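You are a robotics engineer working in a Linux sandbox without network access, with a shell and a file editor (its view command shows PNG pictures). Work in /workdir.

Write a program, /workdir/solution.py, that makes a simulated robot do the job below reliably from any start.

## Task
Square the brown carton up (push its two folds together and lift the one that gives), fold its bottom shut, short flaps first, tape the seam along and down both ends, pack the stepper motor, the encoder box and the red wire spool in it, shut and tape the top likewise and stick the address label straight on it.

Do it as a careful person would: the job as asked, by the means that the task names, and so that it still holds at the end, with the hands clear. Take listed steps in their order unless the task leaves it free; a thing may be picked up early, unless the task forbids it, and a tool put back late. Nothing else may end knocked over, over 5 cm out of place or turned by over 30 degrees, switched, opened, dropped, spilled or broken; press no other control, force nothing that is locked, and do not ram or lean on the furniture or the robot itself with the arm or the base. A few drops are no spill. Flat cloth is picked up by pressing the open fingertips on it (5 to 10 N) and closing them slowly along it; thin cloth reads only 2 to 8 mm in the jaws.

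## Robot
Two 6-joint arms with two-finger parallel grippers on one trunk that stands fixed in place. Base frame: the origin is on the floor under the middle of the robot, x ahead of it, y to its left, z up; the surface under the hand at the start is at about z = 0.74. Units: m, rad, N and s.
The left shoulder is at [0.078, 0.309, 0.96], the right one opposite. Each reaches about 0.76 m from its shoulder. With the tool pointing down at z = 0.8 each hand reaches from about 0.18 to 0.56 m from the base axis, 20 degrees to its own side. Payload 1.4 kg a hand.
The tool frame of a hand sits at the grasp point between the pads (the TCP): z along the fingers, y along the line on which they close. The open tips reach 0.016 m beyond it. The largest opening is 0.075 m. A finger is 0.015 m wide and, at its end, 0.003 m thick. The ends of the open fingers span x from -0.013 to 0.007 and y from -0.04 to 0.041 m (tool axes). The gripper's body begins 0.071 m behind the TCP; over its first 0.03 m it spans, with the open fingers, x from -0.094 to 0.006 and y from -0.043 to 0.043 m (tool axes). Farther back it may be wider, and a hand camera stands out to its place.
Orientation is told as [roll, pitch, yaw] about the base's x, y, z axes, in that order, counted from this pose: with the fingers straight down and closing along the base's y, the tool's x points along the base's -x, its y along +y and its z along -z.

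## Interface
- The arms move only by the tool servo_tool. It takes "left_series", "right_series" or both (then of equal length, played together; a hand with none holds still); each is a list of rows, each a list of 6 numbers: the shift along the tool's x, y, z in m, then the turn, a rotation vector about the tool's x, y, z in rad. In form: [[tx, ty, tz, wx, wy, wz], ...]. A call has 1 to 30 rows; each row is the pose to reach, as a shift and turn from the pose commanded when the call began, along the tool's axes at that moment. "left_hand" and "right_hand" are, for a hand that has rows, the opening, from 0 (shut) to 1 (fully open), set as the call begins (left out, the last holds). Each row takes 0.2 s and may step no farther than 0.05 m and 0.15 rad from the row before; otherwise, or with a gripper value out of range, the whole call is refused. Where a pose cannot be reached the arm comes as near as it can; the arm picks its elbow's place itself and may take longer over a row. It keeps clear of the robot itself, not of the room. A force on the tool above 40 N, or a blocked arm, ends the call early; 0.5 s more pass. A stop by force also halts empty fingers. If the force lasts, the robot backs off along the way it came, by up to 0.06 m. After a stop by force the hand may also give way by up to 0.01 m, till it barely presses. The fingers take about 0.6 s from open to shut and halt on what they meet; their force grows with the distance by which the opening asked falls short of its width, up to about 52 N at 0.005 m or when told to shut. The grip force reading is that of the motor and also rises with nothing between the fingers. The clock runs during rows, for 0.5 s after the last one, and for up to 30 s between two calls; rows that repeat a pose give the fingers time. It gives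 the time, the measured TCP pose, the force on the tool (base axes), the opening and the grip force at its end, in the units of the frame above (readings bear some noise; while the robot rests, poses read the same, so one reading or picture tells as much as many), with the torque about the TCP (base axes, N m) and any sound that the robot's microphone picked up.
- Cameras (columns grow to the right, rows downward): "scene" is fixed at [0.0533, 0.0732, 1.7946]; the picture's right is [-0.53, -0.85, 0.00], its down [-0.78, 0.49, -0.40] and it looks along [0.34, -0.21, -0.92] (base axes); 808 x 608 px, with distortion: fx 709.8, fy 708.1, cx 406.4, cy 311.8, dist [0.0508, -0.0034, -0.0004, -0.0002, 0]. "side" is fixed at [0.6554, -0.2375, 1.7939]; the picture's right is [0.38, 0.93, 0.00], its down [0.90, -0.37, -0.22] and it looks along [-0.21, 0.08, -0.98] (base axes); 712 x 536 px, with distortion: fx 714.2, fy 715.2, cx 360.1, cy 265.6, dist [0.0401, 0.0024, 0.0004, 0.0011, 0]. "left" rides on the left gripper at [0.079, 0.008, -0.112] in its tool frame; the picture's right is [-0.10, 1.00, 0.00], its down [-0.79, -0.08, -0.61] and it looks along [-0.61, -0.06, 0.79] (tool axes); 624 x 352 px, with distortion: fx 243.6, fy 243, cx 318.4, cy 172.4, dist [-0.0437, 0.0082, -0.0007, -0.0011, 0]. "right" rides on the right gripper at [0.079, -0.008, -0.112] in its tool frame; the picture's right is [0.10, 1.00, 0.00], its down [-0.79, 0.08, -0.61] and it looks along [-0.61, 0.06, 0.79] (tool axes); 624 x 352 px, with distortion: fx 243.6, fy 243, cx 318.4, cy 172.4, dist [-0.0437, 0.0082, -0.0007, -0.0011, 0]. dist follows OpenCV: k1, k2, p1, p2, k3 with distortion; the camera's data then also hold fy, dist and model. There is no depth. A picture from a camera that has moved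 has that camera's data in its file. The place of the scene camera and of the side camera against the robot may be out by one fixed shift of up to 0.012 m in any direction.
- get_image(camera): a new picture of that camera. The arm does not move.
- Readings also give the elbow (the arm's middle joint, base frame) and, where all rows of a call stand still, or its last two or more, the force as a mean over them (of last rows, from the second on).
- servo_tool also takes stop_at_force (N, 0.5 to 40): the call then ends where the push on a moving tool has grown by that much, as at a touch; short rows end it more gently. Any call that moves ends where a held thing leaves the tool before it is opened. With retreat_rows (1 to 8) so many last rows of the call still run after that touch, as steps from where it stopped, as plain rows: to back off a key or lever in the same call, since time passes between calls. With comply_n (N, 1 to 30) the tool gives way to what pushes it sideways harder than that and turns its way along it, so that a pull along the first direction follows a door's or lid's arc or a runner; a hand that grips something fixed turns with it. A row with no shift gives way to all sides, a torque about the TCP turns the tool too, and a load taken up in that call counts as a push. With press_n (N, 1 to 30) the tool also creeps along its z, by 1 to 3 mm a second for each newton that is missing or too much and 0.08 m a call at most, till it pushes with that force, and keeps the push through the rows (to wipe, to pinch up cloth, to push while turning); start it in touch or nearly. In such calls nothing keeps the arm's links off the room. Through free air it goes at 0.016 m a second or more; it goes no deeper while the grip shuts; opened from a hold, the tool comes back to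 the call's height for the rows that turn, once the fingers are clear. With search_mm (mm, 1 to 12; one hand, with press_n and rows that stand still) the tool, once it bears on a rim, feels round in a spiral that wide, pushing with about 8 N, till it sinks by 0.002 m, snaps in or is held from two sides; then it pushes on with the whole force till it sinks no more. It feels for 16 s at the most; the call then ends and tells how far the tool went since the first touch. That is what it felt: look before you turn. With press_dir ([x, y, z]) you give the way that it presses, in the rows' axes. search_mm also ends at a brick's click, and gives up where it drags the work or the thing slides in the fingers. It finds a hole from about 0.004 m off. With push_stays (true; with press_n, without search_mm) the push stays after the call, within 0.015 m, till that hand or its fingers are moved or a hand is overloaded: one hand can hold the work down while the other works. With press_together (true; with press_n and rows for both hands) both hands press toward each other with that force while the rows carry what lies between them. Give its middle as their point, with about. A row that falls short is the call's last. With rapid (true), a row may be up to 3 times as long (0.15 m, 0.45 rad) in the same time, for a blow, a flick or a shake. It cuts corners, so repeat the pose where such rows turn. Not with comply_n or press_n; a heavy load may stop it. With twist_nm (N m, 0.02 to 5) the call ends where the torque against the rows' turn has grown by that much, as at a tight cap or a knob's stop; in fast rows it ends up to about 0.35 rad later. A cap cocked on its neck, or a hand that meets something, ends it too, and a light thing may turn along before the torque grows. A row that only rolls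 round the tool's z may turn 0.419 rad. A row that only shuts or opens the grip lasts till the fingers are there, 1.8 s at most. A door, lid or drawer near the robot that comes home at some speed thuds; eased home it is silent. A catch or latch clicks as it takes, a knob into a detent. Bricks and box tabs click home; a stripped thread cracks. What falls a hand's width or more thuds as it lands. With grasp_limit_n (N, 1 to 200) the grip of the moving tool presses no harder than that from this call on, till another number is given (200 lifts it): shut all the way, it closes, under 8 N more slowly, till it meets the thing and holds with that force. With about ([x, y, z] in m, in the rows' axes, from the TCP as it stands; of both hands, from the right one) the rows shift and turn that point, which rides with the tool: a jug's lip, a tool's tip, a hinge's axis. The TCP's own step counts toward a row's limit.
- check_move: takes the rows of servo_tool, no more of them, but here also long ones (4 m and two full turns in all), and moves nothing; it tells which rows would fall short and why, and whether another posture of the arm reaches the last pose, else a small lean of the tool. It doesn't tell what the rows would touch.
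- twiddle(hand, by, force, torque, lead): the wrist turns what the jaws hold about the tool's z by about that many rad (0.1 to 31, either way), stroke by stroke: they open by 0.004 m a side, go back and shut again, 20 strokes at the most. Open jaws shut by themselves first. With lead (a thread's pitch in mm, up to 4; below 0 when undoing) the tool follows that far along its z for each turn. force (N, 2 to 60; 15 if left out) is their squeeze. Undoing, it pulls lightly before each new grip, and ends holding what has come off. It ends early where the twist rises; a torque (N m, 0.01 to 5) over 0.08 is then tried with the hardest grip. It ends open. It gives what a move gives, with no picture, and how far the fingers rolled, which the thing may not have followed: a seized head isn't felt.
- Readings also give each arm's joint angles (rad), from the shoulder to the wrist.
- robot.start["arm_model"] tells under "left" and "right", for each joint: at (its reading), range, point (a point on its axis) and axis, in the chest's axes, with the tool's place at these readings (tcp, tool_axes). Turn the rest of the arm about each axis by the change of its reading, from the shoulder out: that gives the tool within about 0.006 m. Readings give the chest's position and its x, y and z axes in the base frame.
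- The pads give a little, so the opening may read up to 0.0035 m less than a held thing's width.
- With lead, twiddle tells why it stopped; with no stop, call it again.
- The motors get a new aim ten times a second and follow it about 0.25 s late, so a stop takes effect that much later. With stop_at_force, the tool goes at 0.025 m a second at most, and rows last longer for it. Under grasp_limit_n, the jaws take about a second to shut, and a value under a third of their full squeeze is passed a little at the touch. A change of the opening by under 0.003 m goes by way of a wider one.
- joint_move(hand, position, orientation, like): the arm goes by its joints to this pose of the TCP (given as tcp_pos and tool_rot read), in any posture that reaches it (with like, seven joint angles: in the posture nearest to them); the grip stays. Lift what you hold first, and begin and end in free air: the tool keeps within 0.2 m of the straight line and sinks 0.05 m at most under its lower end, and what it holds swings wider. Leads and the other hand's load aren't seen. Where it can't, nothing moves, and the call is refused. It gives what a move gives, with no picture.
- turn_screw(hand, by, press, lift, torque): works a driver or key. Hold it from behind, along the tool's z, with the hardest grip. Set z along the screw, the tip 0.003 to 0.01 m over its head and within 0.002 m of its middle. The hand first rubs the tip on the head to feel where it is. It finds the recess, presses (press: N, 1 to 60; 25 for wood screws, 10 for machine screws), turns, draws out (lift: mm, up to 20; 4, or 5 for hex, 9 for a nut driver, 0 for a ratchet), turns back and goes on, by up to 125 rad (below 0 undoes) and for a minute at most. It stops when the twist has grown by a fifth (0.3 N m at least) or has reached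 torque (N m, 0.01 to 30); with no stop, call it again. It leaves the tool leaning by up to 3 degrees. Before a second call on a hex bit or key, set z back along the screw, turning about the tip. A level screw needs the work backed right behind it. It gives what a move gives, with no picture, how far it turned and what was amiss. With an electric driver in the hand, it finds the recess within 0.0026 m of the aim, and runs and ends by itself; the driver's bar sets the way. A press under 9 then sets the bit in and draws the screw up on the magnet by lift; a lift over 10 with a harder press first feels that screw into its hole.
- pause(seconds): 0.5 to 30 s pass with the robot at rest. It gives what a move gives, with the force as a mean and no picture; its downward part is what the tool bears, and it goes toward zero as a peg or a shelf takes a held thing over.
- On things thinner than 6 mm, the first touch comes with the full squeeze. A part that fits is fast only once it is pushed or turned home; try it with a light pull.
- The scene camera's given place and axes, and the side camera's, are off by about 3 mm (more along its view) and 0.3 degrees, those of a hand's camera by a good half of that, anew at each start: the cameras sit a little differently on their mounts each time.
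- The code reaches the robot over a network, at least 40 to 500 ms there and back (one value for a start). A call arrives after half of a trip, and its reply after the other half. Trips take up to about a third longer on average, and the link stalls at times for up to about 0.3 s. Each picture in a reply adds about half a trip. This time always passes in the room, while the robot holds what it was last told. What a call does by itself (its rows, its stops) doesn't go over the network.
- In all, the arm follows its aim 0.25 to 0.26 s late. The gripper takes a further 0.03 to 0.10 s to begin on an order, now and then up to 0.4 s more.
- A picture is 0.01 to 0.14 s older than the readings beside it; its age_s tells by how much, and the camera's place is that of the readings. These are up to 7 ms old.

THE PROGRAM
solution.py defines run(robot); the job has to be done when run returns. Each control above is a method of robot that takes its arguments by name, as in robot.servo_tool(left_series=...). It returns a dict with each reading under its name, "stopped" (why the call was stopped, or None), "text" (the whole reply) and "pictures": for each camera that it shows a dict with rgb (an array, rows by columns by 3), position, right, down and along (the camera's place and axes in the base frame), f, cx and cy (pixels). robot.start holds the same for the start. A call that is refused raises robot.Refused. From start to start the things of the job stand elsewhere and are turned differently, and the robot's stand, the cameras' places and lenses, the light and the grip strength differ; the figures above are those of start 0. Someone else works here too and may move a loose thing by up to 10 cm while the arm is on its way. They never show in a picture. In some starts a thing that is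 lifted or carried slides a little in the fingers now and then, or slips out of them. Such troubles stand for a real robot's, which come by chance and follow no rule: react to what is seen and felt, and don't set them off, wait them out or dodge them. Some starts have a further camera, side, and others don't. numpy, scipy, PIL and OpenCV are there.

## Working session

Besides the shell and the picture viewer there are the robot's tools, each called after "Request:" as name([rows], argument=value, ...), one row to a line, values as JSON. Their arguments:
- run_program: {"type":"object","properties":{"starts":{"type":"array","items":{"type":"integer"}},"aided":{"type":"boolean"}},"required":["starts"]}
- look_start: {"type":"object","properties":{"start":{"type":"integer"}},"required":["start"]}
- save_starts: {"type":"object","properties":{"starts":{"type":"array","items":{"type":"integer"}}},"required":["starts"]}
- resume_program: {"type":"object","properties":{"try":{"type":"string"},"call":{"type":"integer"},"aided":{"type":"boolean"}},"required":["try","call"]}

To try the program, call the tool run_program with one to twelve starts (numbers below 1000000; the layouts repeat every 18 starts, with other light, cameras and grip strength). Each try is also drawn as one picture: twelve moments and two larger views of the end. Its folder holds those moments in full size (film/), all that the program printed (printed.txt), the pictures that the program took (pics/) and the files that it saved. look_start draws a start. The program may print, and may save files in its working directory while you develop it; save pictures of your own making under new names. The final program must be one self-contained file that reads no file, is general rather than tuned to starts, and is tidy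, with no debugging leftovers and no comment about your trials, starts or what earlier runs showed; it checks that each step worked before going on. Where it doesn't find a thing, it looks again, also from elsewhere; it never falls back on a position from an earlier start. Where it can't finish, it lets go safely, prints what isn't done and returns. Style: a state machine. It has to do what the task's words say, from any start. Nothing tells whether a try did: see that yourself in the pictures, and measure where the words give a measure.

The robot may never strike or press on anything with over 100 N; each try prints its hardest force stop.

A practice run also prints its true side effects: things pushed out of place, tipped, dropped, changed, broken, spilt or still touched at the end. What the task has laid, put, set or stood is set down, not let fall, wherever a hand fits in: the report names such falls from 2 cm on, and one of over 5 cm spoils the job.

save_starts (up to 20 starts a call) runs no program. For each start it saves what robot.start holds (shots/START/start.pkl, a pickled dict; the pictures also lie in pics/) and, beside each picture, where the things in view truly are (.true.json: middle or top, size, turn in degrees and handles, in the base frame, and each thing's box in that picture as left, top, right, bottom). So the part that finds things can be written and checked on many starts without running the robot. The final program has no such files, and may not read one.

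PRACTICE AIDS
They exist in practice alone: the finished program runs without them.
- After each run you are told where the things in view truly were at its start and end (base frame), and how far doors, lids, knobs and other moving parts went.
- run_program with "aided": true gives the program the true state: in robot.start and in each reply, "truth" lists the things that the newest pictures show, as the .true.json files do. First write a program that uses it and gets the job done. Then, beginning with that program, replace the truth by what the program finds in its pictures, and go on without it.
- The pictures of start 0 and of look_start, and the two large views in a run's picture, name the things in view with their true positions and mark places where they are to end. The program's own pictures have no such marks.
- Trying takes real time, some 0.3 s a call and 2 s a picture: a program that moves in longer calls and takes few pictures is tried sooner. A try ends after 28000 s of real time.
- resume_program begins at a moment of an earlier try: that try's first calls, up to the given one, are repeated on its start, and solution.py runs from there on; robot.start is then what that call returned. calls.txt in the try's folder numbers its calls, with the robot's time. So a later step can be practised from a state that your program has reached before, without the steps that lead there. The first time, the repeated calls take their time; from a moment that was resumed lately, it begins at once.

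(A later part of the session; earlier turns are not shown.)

View /workdir/v/a.png

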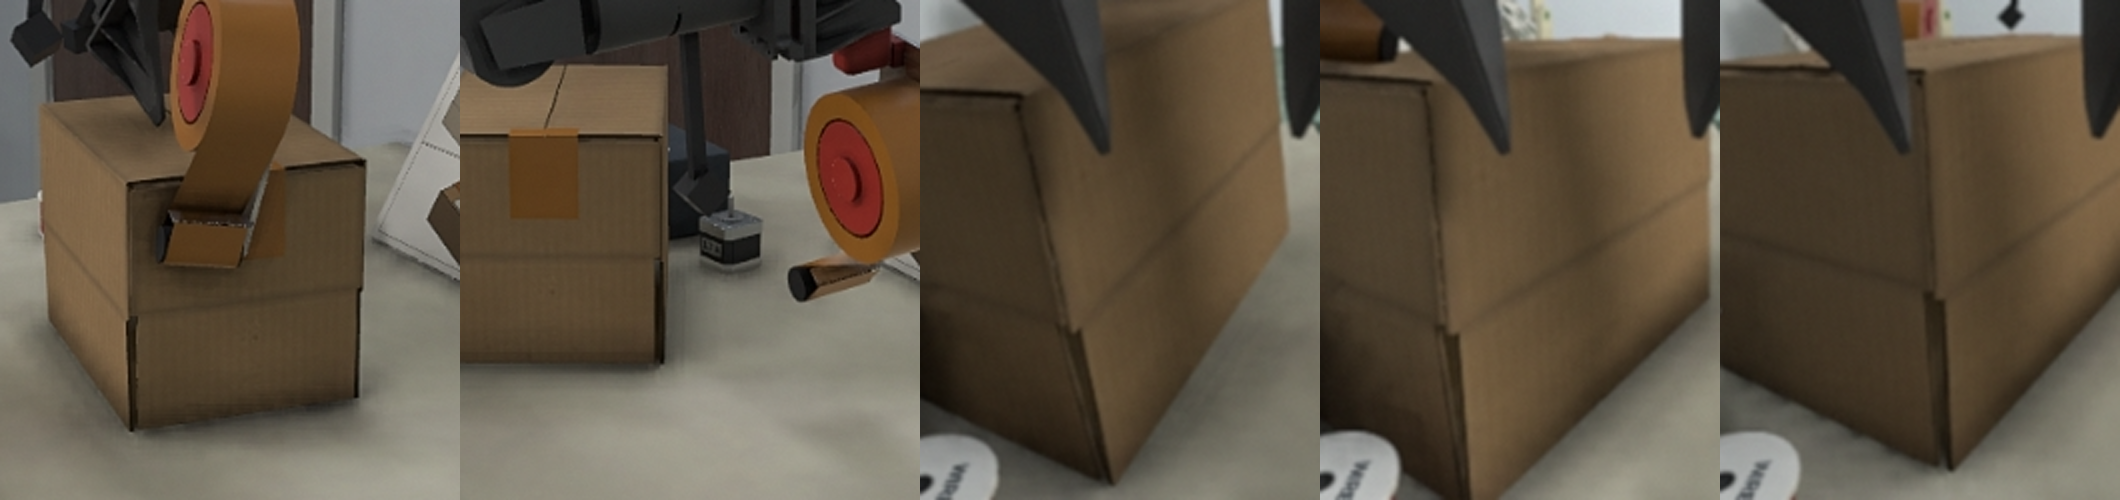

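```bash
cd /workdir; ls; ls exp src tools
```

```text
__pycache__
crop.sh
exp
last.sh
mk.sh
pics
runs
shots
solution.py
src
start0
tools
v
exp:
e1.py
e10.py
e11.py
e12.py
e13.py
e14.py
e15.py
e16.py
e17.py
e18.py
e19.py
e2.py
e20.py
e21.py
e22.py
e23.py
e3.py
e4.py
e5.py
e6.py
e7.py
e9.py
lib.py

src:
base0.py
bot.py
dev.py
kin.py
plan.py

tools:
cam.py
fitbox.py
k.py
lay.py
mont.py
off.py
ov.py
s1.py
s2.py
st.py
```

```bash
cd /workdir; cat src/kin.py src/bot.py
```

```text
import math
import numpy as np
import cv2
from scipy.spatial.distance import cdist
from scipy.spatial.transform import Rotation

rad, deg = math.radians, math.degrees
EX, EY, EZ = np.eye(3)
R_DOWN = np.diag([-1.0, 1.0, -1.0])
SIDES = ('left', 'right')


def V(*a):
    return np.array(a, float)


def norm(v):
    return float(np.linalg.norm(v))


def unit(v):
    return np.asarray(v, float) / norm(v)


def wrap(a, period=2 * math.pi):
    return (a + period / 2) % period - period / 2


def rot(w):
    return cv2.Rodrigues(np.asarray(w, float))[0]


def rotvec(R):
    return Rotation.from_matrix(R).as_rotvec()


def Rx(a):
    return rot([a, 0, 0])


def Ry(a):
    return rot([0, a, 0])


def Rz(a):
    return rot([0, 0, a])


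def frame(p=(0, 0, 0), R=np.eye(3)):
    T = np.eye(4)
    T[:3, :3], T[:3, 3] = R, p
    return T


def inv(T):
    return frame(-T[:3, :3].T @ T[:3, 3], T[:3, :3].T)


def apply(T, P):
    return np.asarray(P, float) @ T[:3, :3].T + T[:3, 3]


def shifted(T, *d):
    return frame(T[:3, 3] + np.ravel(d), T[:3, :3])


def heading(v):
    return math.atan2(v[1], v[0])


def level(a):
    return V(math.cos(a), math.sin(a), 0)


def axes_zy(z, y):
    z = unit(z)
    y = unit(y - z * (z @ y))
    return np.column_stack([np.cross(y, z), y, z])


def tilted(yaw, tilt, roll=0.0):
    """Tool axes that point `tilt` out of the vertical towards the heading `yaw`."""
    return Rz(yaw) @ Ry(-tilt) @ R_DOWN @ Rz(roll)


def tip_at(p, R):
    return frame(np.asarray(p) - 0.016 * R[:, 2], R)


def between(A, B, t):
    w = rotvec(A[:3, :3].T @ B[:3, :3])
    return frame(A[:3, 3] + t * (B[:3, 3] - A[:3, 3]), A[:3, :3] @ rot(t * w))


def gap(A, B):
    return norm(A[:3, 3] - B[:3, 3]), norm(rotvec(A[:3, :3].T @ B[:3, :3]))


class Arm:
    """Closed-form kinematics of one arm: a turntable, three parallel hinges and a two-axis wrist."""
    JOINTS = [0, 1, 3, 4, 5, 6]
    STIFFNESS = V(80, 80, 80, 10, 10, 10)

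    def __init__(self, start, side):
        model = start['arm_model'][side]
        chest = frame(start['chest position'], np.array(start['chest axes']).T)
        mirror = math.copysign(1, model['axis'][0][2])
        self.sign = V(mirror, 1, 1, 1, mirror, mirror)
        q = self.angles(model['at'])
        pts = apply(chest, np.array(model['point'])[self.JOINTS])
        self.lo, self.hi = np.sort([self.angles(ends) for ends in np.array(model['range']).T], axis=0)
        self.base = V(pts[0, 0], pts[0, 1], pts[1, 2])
        flat = (pts - self.base) @ Rz(q[0])
        upper, fore = flat[2] - flat[1], flat[3] - flat[2]
        self.ahead, self.upper, self.fore = flat[1, 0], norm(upper), norm(fore)
        self.bend = math.atan2(fore[0], fore[2]) - q[1] - q[2]
        self.drop = -(Ry(q[1:4].sum() - math.pi).T @ (flat[4] - flat[3]))[2]
        self.wrist = np.zeros(3)
        self.wrist = apply(inv(frame(apply(chest, model['tcp']), self.pose(q)[:3, :3])), self.joints(q)[3])

    def angles(self, readings):
        return self.sign * (np.array(readings)[self.JOINTS] - [0, 0, 0, 0, math.pi / 2, 0])

    def joints(self, q):
        """Shoulder, elbow, wrist hinge and wrist centre."""
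        out, p = [], V(self.ahead, 0, 0)
        for length, a in ((0, 0), (self.upper, q[1]), (self.fore, q[1] + q[2] + self.bend), (self.drop, q[1] + q[2] + q[3])):
            p = p + length * V(math.sin(a), 0, math.cos(a))
            out.append(p)
        return np.array(out) @ Rz(q[0]).T + self.base

    def pose(self, q):
        R = Rz(q[0]) @ Ry(q[1] + q[2] + q[3] - math.pi) @ Rx(-q[4]) @ Rz(-q[5]) @ R_DOWN
        return frame(self.joints(q)[3] - R @ self.wrist, R)

    def solve(self, T):
        """Joint angles for a pose or a stack of poses, and the room (rad) left to the nearest limit."""
        T = np.asarray(T)
        R = T[..., :3, :3]
        w = T[..., :3, 3] + R @ self.wrist - self.base
        q1 = np.arctan2(w[..., 1], w[..., 0])
        out = np.stack([np.cos(q1), np.sin(q1), 0 * q1], -1)
        side = np.stack([-np.sin(q1), np.cos(q1), 0 * q1], -1)
        lateral = np.einsum('...i,...ij->...j', side, R)
        q5 = -np.arcsin(np.clip(lateral[..., 2], -1, 1))
        q6 = np.arctan2(lateral[..., 0], lateral[..., 1])
        pitch = np.arctan2((out * R[..., 2]).sum(-1), R[..., 2, 2]) % (2 * math.pi)
        r = np.hypot(w[..., 0], w[..., 1]) - self.ahead - self.drop * np.sin(pitch)
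        h = w[..., 2] - self.drop * np.cos(pitch)
        c = (r * r + h * h - self.upper ** 2 - self.fore ** 2) / (2 * self.upper * self.fore)
        elbow = np.arccos(np.clip(c, -1, 1))
        q2 = np.arctan2(r, h) - np.arctan2(self.fore * np.sin(elbow), self.upper + self.fore * np.cos(elbow))
        q3 = elbow - self.bend
        q = np.stack([q1, q2, q3, pitch - q2 - q3, q5, q6], -1)
        room = np.minimum(q - self.lo, self.hi - q).min(-1)
        return q, np.minimum(room, 4 * (0.97 - c))

    def loaded(self, T, force, point=(0, 0, 0.016)):
        """The aim with which the soft arm stays at T while these points of the hand exert these forces."""
        q = self.solve(T)[0]
        here = apply(self.pose(q), point)
        torque = V(*[np.sum((apply(self.pose(q + d), point) - here) * force) for d in 1e-4 * np.eye(6)]) / 1e-4
        return self.pose(q + torque / self.STIFFNESS)


class Trouble(Exception):
    """A step did not come off."""


class Bot:
    """Absolute poses on top of the relative servo_tool rows."""

    def __init__(self, robot):
        self.robot, self.now = robot, robot.start
        self.arm = {s: Arm(robot.start, s) for s in SIDES}
        self.aim = {s: self.pose(s) for s in SIDES}

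    def pose(self, side):
        R = Rotation.from_euler('xyz', self.now[side + '_tool_rot']).as_matrix() @ R_DOWN
        return frame(self.now[side + '_tcp_pos'], R)

    def angles(self, side):
        return self.arm[side].angles(self.now[side + '_joint angles'])

    def lag(self, side):
        return self.aim[side][:3, 3] - self.pose(side)[:3, 3]

    def force(self, side):
        return np.array(self.now[side + '_force'])

    def opening(self, side):
        return self.now[side + '_finger_gap']

    def play(self, rows, grips=None, **options):
        count = max(len(r) for r in rows.values())
        rows = {s: list(r) + [r[-1]] * (count - len(r)) for s, r in rows.items()}
        for k in range(0, count, 30):
            args = dict(options)
            for side, poses in rows.items():
                steps = [inv(self.aim[side]) @ T for T in poses[k:k + 30]]
                args[side + '_series'] = [[float(x) for x in (*D[:3, 3], *rotvec(D[:3, :3]))] for D in steps]
                if grips and side in grips:
                    args[side + '_hand'] = float(np.clip(grips[side] / 0.075, 0, 1))
            self.now = self.robot.servo_tool(**args)
            cut_short = self.now['stopped'] or 'out of reach' in self.now['text']
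            for side, poses in rows.items():
                self.aim[side] = self.pose(side) if cut_short else poses[k:k + 30][-1]
            if self.now['stopped']:
                self.aim = {s: self.pose(s) for s in SIDES}
            if cut_short:
                return False
        return True

    def move(self, ways, speed=0.15, grips=None, rest=0, **options):
        """Straight lines through the way points; two hands pass theirs at the same time."""
        ways = {s: [w] if np.ndim(w) == 2 else list(w) for s, w in ways.items()}
        rows = {s: [self.aim[s]] for s in ways}
        step, turn = 0.2 * speed, min(0.14, 0.9 * speed)
        for k in range(max(len(w) for w in ways.values())):
            legs = {s: (rows[s][-1], w[min(k, len(w) - 1)]) for s, w in ways.items()}
            count = max(max(d / step, a / turn) for d, a in (gap(*leg) for leg in legs.values()))
            count = max(1, math.ceil(count - 1e-6))
            for s, (A, B) in legs.items():
                rows[s] += [between(A, B, (i + 1) / count) for i in range(count)]
        return self.play({s: r[1:] + [r[-1]] * rest for s, r in rows.items()}, grips, **options)

    def swing(self, ways, speed=0.2, **options):
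        """Like move, but evenly in the joints, so that every pose on the way can be reached."""
        ways = {s: [w] if np.ndim(w) == 2 else list(w) for s, w in ways.items()}
        rows = {}
        for side, poses in ways.items():
            arm = self.arm[side]
            qs = arm.solve(np.array([self.aim[side]] + poses))[0]
            fine = [arm.pose(a + (b - a) * t) for a, b in zip(qs, qs[1:]) for t in np.linspace(0, 1, 41)[1:]]
            rows[side] = [self.aim[side]]
            for T, following in zip(fine, fine[1:]):
                d, a = gap(rows[side][-1], following)
                if d > 0.2 * speed or a > 0.135:
                    rows[side].append(T)
            rows[side] = rows[side][1:] + [poses[-1]]
        return self.play(rows, **options)

    def jump(self, side, T):
        """An absolute move by the joints, which also puts the book-keeping of the aim right."""
        angles = Rotation.from_matrix(T[:3, :3] @ R_DOWN).as_euler('xyz')
        self.now = self.robot.joint_move(hand=side, position=T[:3, 3].tolist(), orientation=angles.tolist())
        self.aim[side] = T

    def grip(self, grips, rows=4, **options):
        return self.play({s: [self.aim[s]] * rows for s in grips}, grips, **options)

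    def look(self, camera):
        return self.robot.get_image(camera=camera)['pictures'][camera]
```

```bash
cd /workdir; cat src/plan.py src/dev.py exp/lib.py; cat mk.sh last.sh crop.sh
```

```text
# Hand as balls in the tool frame: x, y, z, radius, and the share of the opening by which the ball moves along y.
FINGER = [(-.004, .013, .003), (.004, .013, .003), (.003, -.002, .004), (-.016, -.002, .004), (0, -.022, .007),
          (-.03, -.02, .006), (-.004, -.045, .011), (-.03, -.045, .011), (-.06, -.045, .008), (-.085, -.052, .008)]
HAND = np.array([(x, s * r, z, r, s / 2) for x, z, r in FINGER for s in (-1, 1)]
                + [(x, y, -.071, .014, 0) for x in (-.083, -.045, -.005) for y in (-.032, 0, .032)]
                + [(-.044, 0, z, .032, 0) for z in (-.1, -.135, -.166)]
                + [(.025, 0, -.085, .008, 0), (.052, 0, -.1, .008, 0), (.085, 0, -.117, .022, 0)])
RADII = np.r_[HAND[:, 3], .036, .036, .04, .035, .035, .035, .04]
# The farther a ball lies from the fingertips, the more room it should keep.
ROOM = np.r_[np.clip(0.25 * np.hypot(HAND[:, 0], HAND[:, 2] - .016) - 0.002, 0, 0.02), [0.02] * 7]
TIPS = np.r_[HAND[:, 2] > -.01, [False] * 7]


def box(T, *half):
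    return inv(T), V(*half)


def balls(arm, poses, q, opening):
    """Centres of the balls of hand, wrist and forearm for a stack of poses with their joint angles."""
    local = HAND[:, :3] + np.outer(HAND[:, 4] * opening, EY)
    hand = np.einsum('nij,mj->nmi', poses[:, :3, :3], local) + poses[:, None, :3, 3]
    out = np.stack([np.cos(q[:, 0]), np.sin(q[:, 0]), 0 * q[:, 0]], -1)

    def link(a):
        return out * np.sin(a)[:, None] + EZ * np.cos(a)[:, None]
    pitch = q[:, 1:4].sum(1)
    wrist = poses[:, :3, 3] + poses[:, :3, :3] @ arm.wrist
    hinge = wrist - arm.drop * link(pitch)
    motor, fore = link(pitch - math.pi / 2), link(q[:, 1] + q[:, 2])
    rest = [wrist + .03 * motor, wrist + .06 * motor] + [hinge - d * fore for d in (0, .06, .12, .18, .24)]
    return np.concatenate([hand, np.stack(rest, 1)], 1)


def body(arm, T, opening):
    """An arm in this pose as an obstacle."""
    return balls(arm, T[None], arm.solve(T[None])[0], opening)[0], RADII


def distances(points, boxes):
    least = np.full(points.shape[:-1], 1.0)
    for where, size in boxes:
        if where.shape == (4, 4):
            d = np.abs(apply(where, points)) - size
            least = np.minimum(least, np.linalg.norm(np.maximum(d, 0), axis=-1) + np.minimum(d.max(-1), 0))
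        else:
            least = np.minimum(least, (cdist(points.reshape(-1, 3), where) - size).min(1).reshape(least.shape))
    return least


def rate(arm, poses, opening, boxes, touching=True):
    """Joint angles and a mark for each pose: 1 is ample room in the joints and round the hand, 0 is none."""
    poses = np.asarray(poses).reshape(-1, 4, 4)
    q, room = arm.solve(poses)
    mark = np.minimum(room / 0.3, 1)
    ok = mark > -0.5
    if ok.any() and boxes:
        free = (distances(balls(arm, poses[ok], q[ok], opening), boxes) - RADII) / np.maximum(ROOM, 0.002)
        mark[ok] = np.minimum(mark[ok], free[:, ~TIPS if touching else slice(None)].min(1))
    return q, mark


def orientations(yaws, tilts, rolls):
    return np.array([tilted(rad(y), rad(t), rad(r)) for y in yaws for t in tilts for r in rolls])


ANY_WAY = orientations(range(-180, 180, 15), range(10, 81, 10), range(-180, 180, 20))


def with_tip_at(point, Rs):
    poses = np.tile(np.eye(4), (len(Rs), 1, 1))
    poses[:, :3, :3], poses[:, :3, 3] = Rs, point - 0.016 * Rs[:, :, 2]
    return poses


def best_chain(arm, stations, opening, keep=250):
    """One pose from each station (poses, boxes), so that all are well marked and the joints move little."""
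    cost, chains, before = None, None, None
    for poses, boxes in stations:
        q, mark = rate(arm, poses, opening, boxes)
        own = 3 * (1 - mark) ** 2
        if before is None:
            top = np.argsort(own, kind='stable')[:max(keep, np.sum(mark > 0.6))]
            cost, chains = own[top], [[(poses[i], mark[i])] for i in top]
        else:
            top = np.argsort(own, kind='stable')[:max(keep, np.sum(mark > 0.6))]
            total = cost[:, None] + ((before[:, None] - q[top]) ** 2).sum(-1)
            pick = total.argmin(0)
            cost, chains = total.min(0) + own[top], [chains[j] + [(poses[i], mark[i])] for i, j in zip(top, pick)]
        before = q[top]
    chain = chains[int(cost.argmin())]
    return [T for T, _ in chain], min(m for _, m in chain)


import os, sys, time, pickle, glob
np.set_printoptions(precision=3, suppress=True, linewidth=220)
FROM = None
class Rec:
    def __init__(self, robot):
        self.r = robot; self.start = robot.start; self.Refused = robot.Refused; self.n = 0; self.log = {}; self.bot = None; self.truth = {}; self.job = None
        self.take(robot.start)
    def take(self, r):
        self.fresh = {x['name'].replace('brown carton ', ''): x for x in r.get('truth') or []}
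        self.truth.update(self.fresh)
    def __getattr__(self, k):
        f = getattr(self.r, k)
        def g(**kw):
            self.snap(); r = f(**kw); self.n += 1; self.take(r)
            if r.get('stopped'): print('#%d STOPPED %s' % (self.n, r['stopped']))
            for line in r.get('text', '').split('\n'):
                if any(w in line for w in ('sound', 'short', 'heard')): print('#%d NOTE %s' % (self.n, line[:200]))
            return r
        return g
    def snap(self):
        self.log[self.n] = dict(cmd={s: T.copy() for s, T in self.bot.aim.items()}, last={k: v for k, v in self.bot.now.items() if k != 'pictures'}, truth=dict(self.truth), extra=pickle.dumps(getattr(self.bot, 'extra', {})))
    def save(self):
        self.snap(); pickle.dump((self.log, self.start0), open('state.pkl', 'wb'))
def begin(robot, frm=None):
    rec = Rec(robot); rec.start0 = {k: v for k, v in robot.start.items() if k != 'pictures'}
    if frm:
        log, rec.start0 = pickle.load(open(glob.glob('/workdir/runs/%03d_*/state.pkl' % frm[0])[0], 'rb'))
        rec.start = dict(rec.start0); rec.start.update(log[frm[1]]['last']); rec.n = frm[1]
        rec.log = {k: v for k, v in log.items() if k <= frm[1]}
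        rec.truth = {**log[frm[1]].get('truth', {}), **rec.truth}
    b = Bot(rec); rec.bot = b; b.extra = {}
    if frm:
        b.aim = log[frm[1]]['cmd']; b.extra = pickle.loads(log[frm[1]].get('extra', pickle.dumps({})))
    return b
def cs(b):
    T = b.robot.fresh; s = ''
    c = T.get('brown carton')
    if c: s += 'C%s y%d t%d ' % (c['centre'], c['yaw'], c['tilt'])
    for n in sorted(T):
        if 'now' in T[n] and (n == 'right wall' or 'wall' not in n): s += ''.join(w[0] for w in n.split())[:2] + ':%d ' % T[n]['now']
    return s
def show(b, tag='', sides=SIDES, truth=True):
    s = '#%d %s t=%.0f' % (b.robot.n, tag, b.now['t'])
    for side in sides:
        s += ' | %s %s lag%s r%s F%s g%.0f' % (side[0], b.pose(side)[:3, 3], np.round(b.lag(side) * 1e3).astype(int), np.round(np.degrees(rotvec(b.aim[side][:3, :3] @ b.pose(side)[:3, :3].T))).astype(int), np.round(b.force(side)).astype(int), b.opening(side) * 1e3)
    print(s + (' | ' + cs(b) if truth else ''))
def true_box(b):
    """carton frame: x right wall -> left wall, y front -> back, z bottom -> top"""
    T = b.robot.truth
    f = np.array(T['brown carton']['centre']); B = np.array(T['right wall']['pivot']); z = -unit(T['right wall']['axis'])
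    k = np.array(T['back wall']['centre'])
    x = f - B; x = x - z * (z @ x); y0 = unit(np.cross(z, x)); x = unit(x + y0 * 0.00175)
    if 'left wall' in T: x = unit(np.array(T['left wall']['pivot']) - T['back wall']['pivot'])
    x = unit(x - z * (z @ x))
    return frame((f + k) / 2, np.column_stack([x, np.cross(z, x), z]))
def check(b, side, poses, tag=''):
    q, m = b.arm[side].solve(np.array(poses).reshape(-1, 4, 4))
    if m.min() < 0.03: print('MARGIN', tag, side, np.degrees(m).round(), np.degrees(q[m.argmin()]).round())
def run(robot):
    b = begin(robot, FROM); t0 = time.time()
    try: main(b)
    finally:
        b.robot.save(); print('real %.0f s' % (time.time() - t0))
import itertools
def box_path(T0, T1, n=8, extra=0.012):
    out = []
    for t in np.linspace(0, 1, n + 1):
        T = between(T0, T1, t)
        low = lambda M: M[2, 3] - np.abs(M[2, :3]) @ V(0.1135, 0.0835, 0.1255)
        if 0 < t < 1:
            T[2, 3] += (1 - t) * low(T0) + t * low(T1) - low(T) + extra
        out.append(T)
    return out
def side_grasp(b, side, path, mindown=0.3):
    T0 = path[0]; x = T0[:3, 0] * np.sign(T0[1, 0]) * (1 if side == 'left' else -1)
    f = unit(np.cross(x, EZ)) * (1 if side == 'left' else -1)
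    best = None; P = np.array(path)
    for be, ph, ro in itertools.product((15, 25, 35, 45), range(-20, 161, 15), (0, 180)):
        d = f * math.cos(rad(ph)) - EZ * math.sin(rad(ph))
        z = -x * math.cos(rad(be)) + d * math.sin(rad(be))
        if -z[2] < mindown: continue
        R = axes_zy(z, np.cross(x, d)) @ Rz(rad(ro))
        if R[:, 0] @ x < 0 or be <= 45:
            G = inv(T0) @ tip_at(T0[:3, 3] + x * 0.1135, R)
            m = b.arm[side].solve(P @ G)[1].min() - (0.2 if R[:, 0] @ x > 0 and be > 45 else 0)
            if best is None or m > best[0]: best = (m, G, be, ph, ro)
    print(side, 'grasp margin %.0f' % deg(best[0]), best[2:])
    return best[1], T0[:3, :3].T @ x
def carry(b, T0, T1, squeeze=0.018, opening=0.05, pics=True):
    path = box_path(T0, T1)
    G = {s: side_grasp(b, s, path) for s in SIDES}
    at = lambda s, T, d: T @ shifted(G[s][0], G[s][1] * d)
    b.swing({s: [shifted(at(s, T0, 0.03), 0, 0, 0.1), at(s, T0, 0.03)] for s in SIDES}, grips={s: opening for s in SIDES}); show(b, 'pre')
    b.move({s: at(s, T0, -squeeze) for s in SIDES}, 0.05); show(b, 'squeezed')
    if pics: b.look('scene')
    b.move({s: [at(s, T, -squeeze) for T in path[1:5]] for s in SIDES}, 0.1); show(b, 'half')
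    if pics: b.look('scene')
    b.move({s: [at(s, T, -squeeze) for T in path[5:]] for s in SIDES}, 0.1); show(b, 'down')
    if pics: b.look('scene')
    b.move({s: at(s, T1, 0.04) for s in SIDES}, 0.05); show(b, 'released')
    return G
def flap_tip(C, inward, half, a, rho=0.055, off=0.005):
    """C: centre of the rim (world), inward: unit vector"""
    return C - inward * half + rho * (inward * math.sin(a) + EZ * math.cos(a)) + off * (-inward * math.cos(a) + EZ * math.sin(a))
LONG, SHORT, FLAP, WALL = 0.11, 0.08, 0.08, 0.091
def flap_frame(S, k, a):
    """k: 0 left end, 1 far side, 2 right end, 3 near side (S: x to the left end, z up). x: outward normal, z: along the flap"""
    return S @ frame(R=Rz(-k * math.pi / 2)) @ frame([SHORT if k % 2 else LONG, 0, 0], Ry(-a))
def stand_boxes(S, angles):
    h = S[2, 3] - 0.74; out = [box(frame([0.5, -0.2, 0.69]), 1, 1, 0.05)]
    for k, a in enumerate(angles):
        w = LONG if k % 2 else SHORT
        out += [box(flap_frame(S, k, 0) @ frame([.002, 0, -h / 2]), .002, w, h / 2), box(flap_frame(S, k, a) @ frame([.002, 0, FLAP / 2]), .002, w, FLAP / 2)]
    return out
def half_space(S, side, gapw=0.012):
    return box(S @ frame([(-0.5 + gapw) * (1 if side == 'left' else -1), 0, 0]), 0.5, 1, 1)
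def over_edge(F, along, Rs, reach=0.022):
    """Poses whose closed fingers bear on the outside of the flap F near its free edge."""
    z = Rs[:, :, 2] @ F[:3, :3]
    flat = np.maximum(np.hypot(z[:, 0], z[:, 2]), 0.5)
    dip = np.arctan2(-z[:, 2], z[:, 0]) % (2 * math.pi)
    ok = (dip > rad(40)) & (dip < rad(235))
    d = np.minimum(dip, math.pi / 2)
    tips = np.stack([0.007 * np.sin(d) + reach * np.cos(d), along + 0 * d, FLAP + 0.007 * np.cos(d) - reach * np.sin(d)], -1)
    return with_tip_at(apply(F, tips[ok]), Rs[ok])
def fold_stroke(arm, S, side, k, along, angles, others, extra=None, both=True):
    st = []
    for a in angles:
        fl = list(others); fl[k] = rad(max(a, 0))
        if both: fl[(k + 2) % 4] = fl[k]
        F = flap_frame(S, k, fl[k])
        if a < 0: F = F @ frame([0.03, 0, 0.01])
        st.append((over_edge(F, along, ANY_WAY), stand_boxes(S, fl) + ([half_space(S, side)] if extra is None else extra(a))))
    return best_chain(arm, st, 0)
def describe(T):
    z = T[:3, 2]; y = heading(z); t = math.acos(-z[2]); r = rotvec(tilted(y, t).T @ T[:3, :3])[2]
    return '(%d %d %d)' % (deg(y), deg(t), deg(r))
def stand(b, h):
    T = true_box(b); x = unit(T[:3, 0] * [1, 1, 0]); x = x * np.sign(x[1])
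    return frame([T[0, 3], T[1, 3], h], Rz(heading(x)))
def settle(b, goals, n=2):
    for _ in range(n):
        b.move({s: shifted(b.aim[s], T[:3, 3] - b.pose(s)[:3, 3]) for s, T in goals.items()}, 0.1)
def rim_pose(S, side, y, t, yawoff, roll, g, d=0.027, dz=0.0, dx=0.0):
    """finger edge lying over the end rim; for the left hand it is the far (inner) finger"""
    sg = 1 if side == 'left' else -1
    R = S[:3, :3] @ tilted(math.pi * (sg > 0) + yawoff, t, roll)
    c = V(0.007, g / 2, 0.016 - d)
    return frame(apply(S, [sg * (0.113 + dx), y, dz]) - R @ c, R)
def claw(S, side, psi, g, t=62, yawoff=0, y=0.035, d=0.025, dz=0.0, dx=0.0):
    sg = 1 if side == 'left' else -1
    R = S[:3, :3] @ tilted(math.pi * (sg > 0) - sg * rad(yawoff), rad(t), -sg * rad(psi))
    c = V(0.007, sg * (g / 2 + 0.005), 0.016 - d)
    return frame(apply(S, [sg * (0.113 + dx), y, dz]) - R @ c, R), c
def stroke(arm, S, k, along, angles, others, extra, ways=None):
    st = []
    for i, a in enumerate([angles[0]] + list(angles)):
        fl = list(others); fl[k] = rad(a)
        F = flap_frame(S, k, fl[k])
        if i == 0: F = F @ frame([0.03, 0, 0.005])
        st.append((over_edge(F, along, ANY_WAY if ways is None else ways), stand_boxes(S, fl) + extra))
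    P, m = best_chain(arm, st, 0); print('stroke', k, '%.2f' % m, ''.join(describe(T) for T in P))
    return P
ROLLER = V(0.141, -0.0495, 0)
def gun_grasp(alpha, gx=-0.05, gz=-0.006):
    a = rad(alpha)
    return frame([gx, -0.017, gz], axes_zy(V(math.sin(a), 0, -math.cos(a)), -EY))
def gun_at(S, x, z, phi, y=0.0):
    c, s = math.cos(rad(phi)), math.sin(rad(phi))
    R = np.column_stack([(-c, 0, -s), (-s, 0, c), (0, 1, 0)])
    return S @ frame(V(x, y, z) - R @ ROLLER, R)
TAPE_WAY = [(-.15, -.05, 80), (-.126, -.05, 80), (-.126, .012, 80), (-.1, .016, 75), (0, .016, 65), (.1, .016, 45), (.126, .012, 40), (.126, -.05, 40), (.126, -.05, 75)]
def tp(b, *keys):
    for k, v in b.robot.fresh.items():
        if any(w in k for w in keys): print('   ', {a: c for a, c in v.items() if a != 'box'})
def ltip(b, S, x, y, z, f=0, psi=0, t=48, off=15):
    T = tip_at(apply(S, [x, y, z]), S[:3, :3] @ tilted(math.pi + rad(off), rad(t), -rad(psi)))
    T = b.arm['left'].loaded(T, V(0, 0, -f)); check(b, 'left', [T], 'tip'); return T
def gun_aim(b, S, H, x, z, phi, fx=0, fz=0, y=0.0):
    T = b.arm['right'].loaded(gun_at(S, x, z, phi, y) @ H, np.array([V(0, 0, 4.2), S[:3, :3] @ V(fx, 0, fz)]), apply(inv(H), [V(.01, 0, 0), ROLLER]))
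    check(b, 'right', [T], 'gun'); return T
def gshow(b, S, H, tag):
    G = inv(S) @ b.pose('right') @ inv(H); g = b.robot.fresh.get('red tape gun')
    print('#%d %s roller %s phi %.0f lean %.0f F%s%s | %s' % (b.robot.n, tag, apply(G, ROLLER), deg(math.atan2(-G[2, 0], -G[0, 0])), deg(G[2, 2]), np.round(S[:3, :3].T @ b.force('right')).astype(int),
          ' err %s' % np.round(1e3 * (apply(inv(S), g['centre']) - G[:3, 3])).astype(int) if g else '', cs(b)))
#!/bin/bash
cd /workdir; cat src/kin.py src/bot.py src/plan.py src/dev.py "$@" > solution.py; python3 -m py_compile solution.py && echo built
#!/bin/bash
# last.sh cols scale [pattern]: montage of the newest run's own pictures (those after a resume only)
cd /workdir; date +%H:%M; d=$(ls -d runs/* | tail -1); echo $d; python3 tools/mont.py v/a.png ${1:-3} ${2:-0.7} $(ls $d/pics/*${3}*.png | grep -v 000_ | tail -n +2)
#!/bin/bash
# crop.sh cols scale pattern x0 y0 x1 y1 : cropped montage of the newest run's own pictures
cd /workdir; d=${RUN:-$(ls -d runs/* | tail -1)}; python3 - "$d" "$@" <<'P'
import sys,glob,cv2,numpy as np
d,cols,sc,pat=sys.argv[1],int(sys.argv[2]),float(sys.argv[3]),sys.argv[4]; x0,y0,x1,y1=map(int,sys.argv[5:9])
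fs=[f for f in sorted(glob.glob(d+'/pics/*%s*.png'%pat)) if '000_' not in f]
if len(sys.argv)>9: fs=fs[int(sys.argv[9]):]
ims=[cv2.putText(cv2.resize(cv2.imread(f)[y0:y1,x0:x1],None,fx=sc,fy=sc,interpolation=cv2.INTER_CUBIC),f.split('/')[-1][:3],(3,14),0,.5,(0,255,255)) for f in fs]
ims+=[ims[0]*0]*(-len(ims)%cols)
cv2.imwrite('v/a.png',np.vstack([np.hstack(ims[i:i+cols]) for i in range(0,len(ims),cols)])); print(len(fs))
P
```

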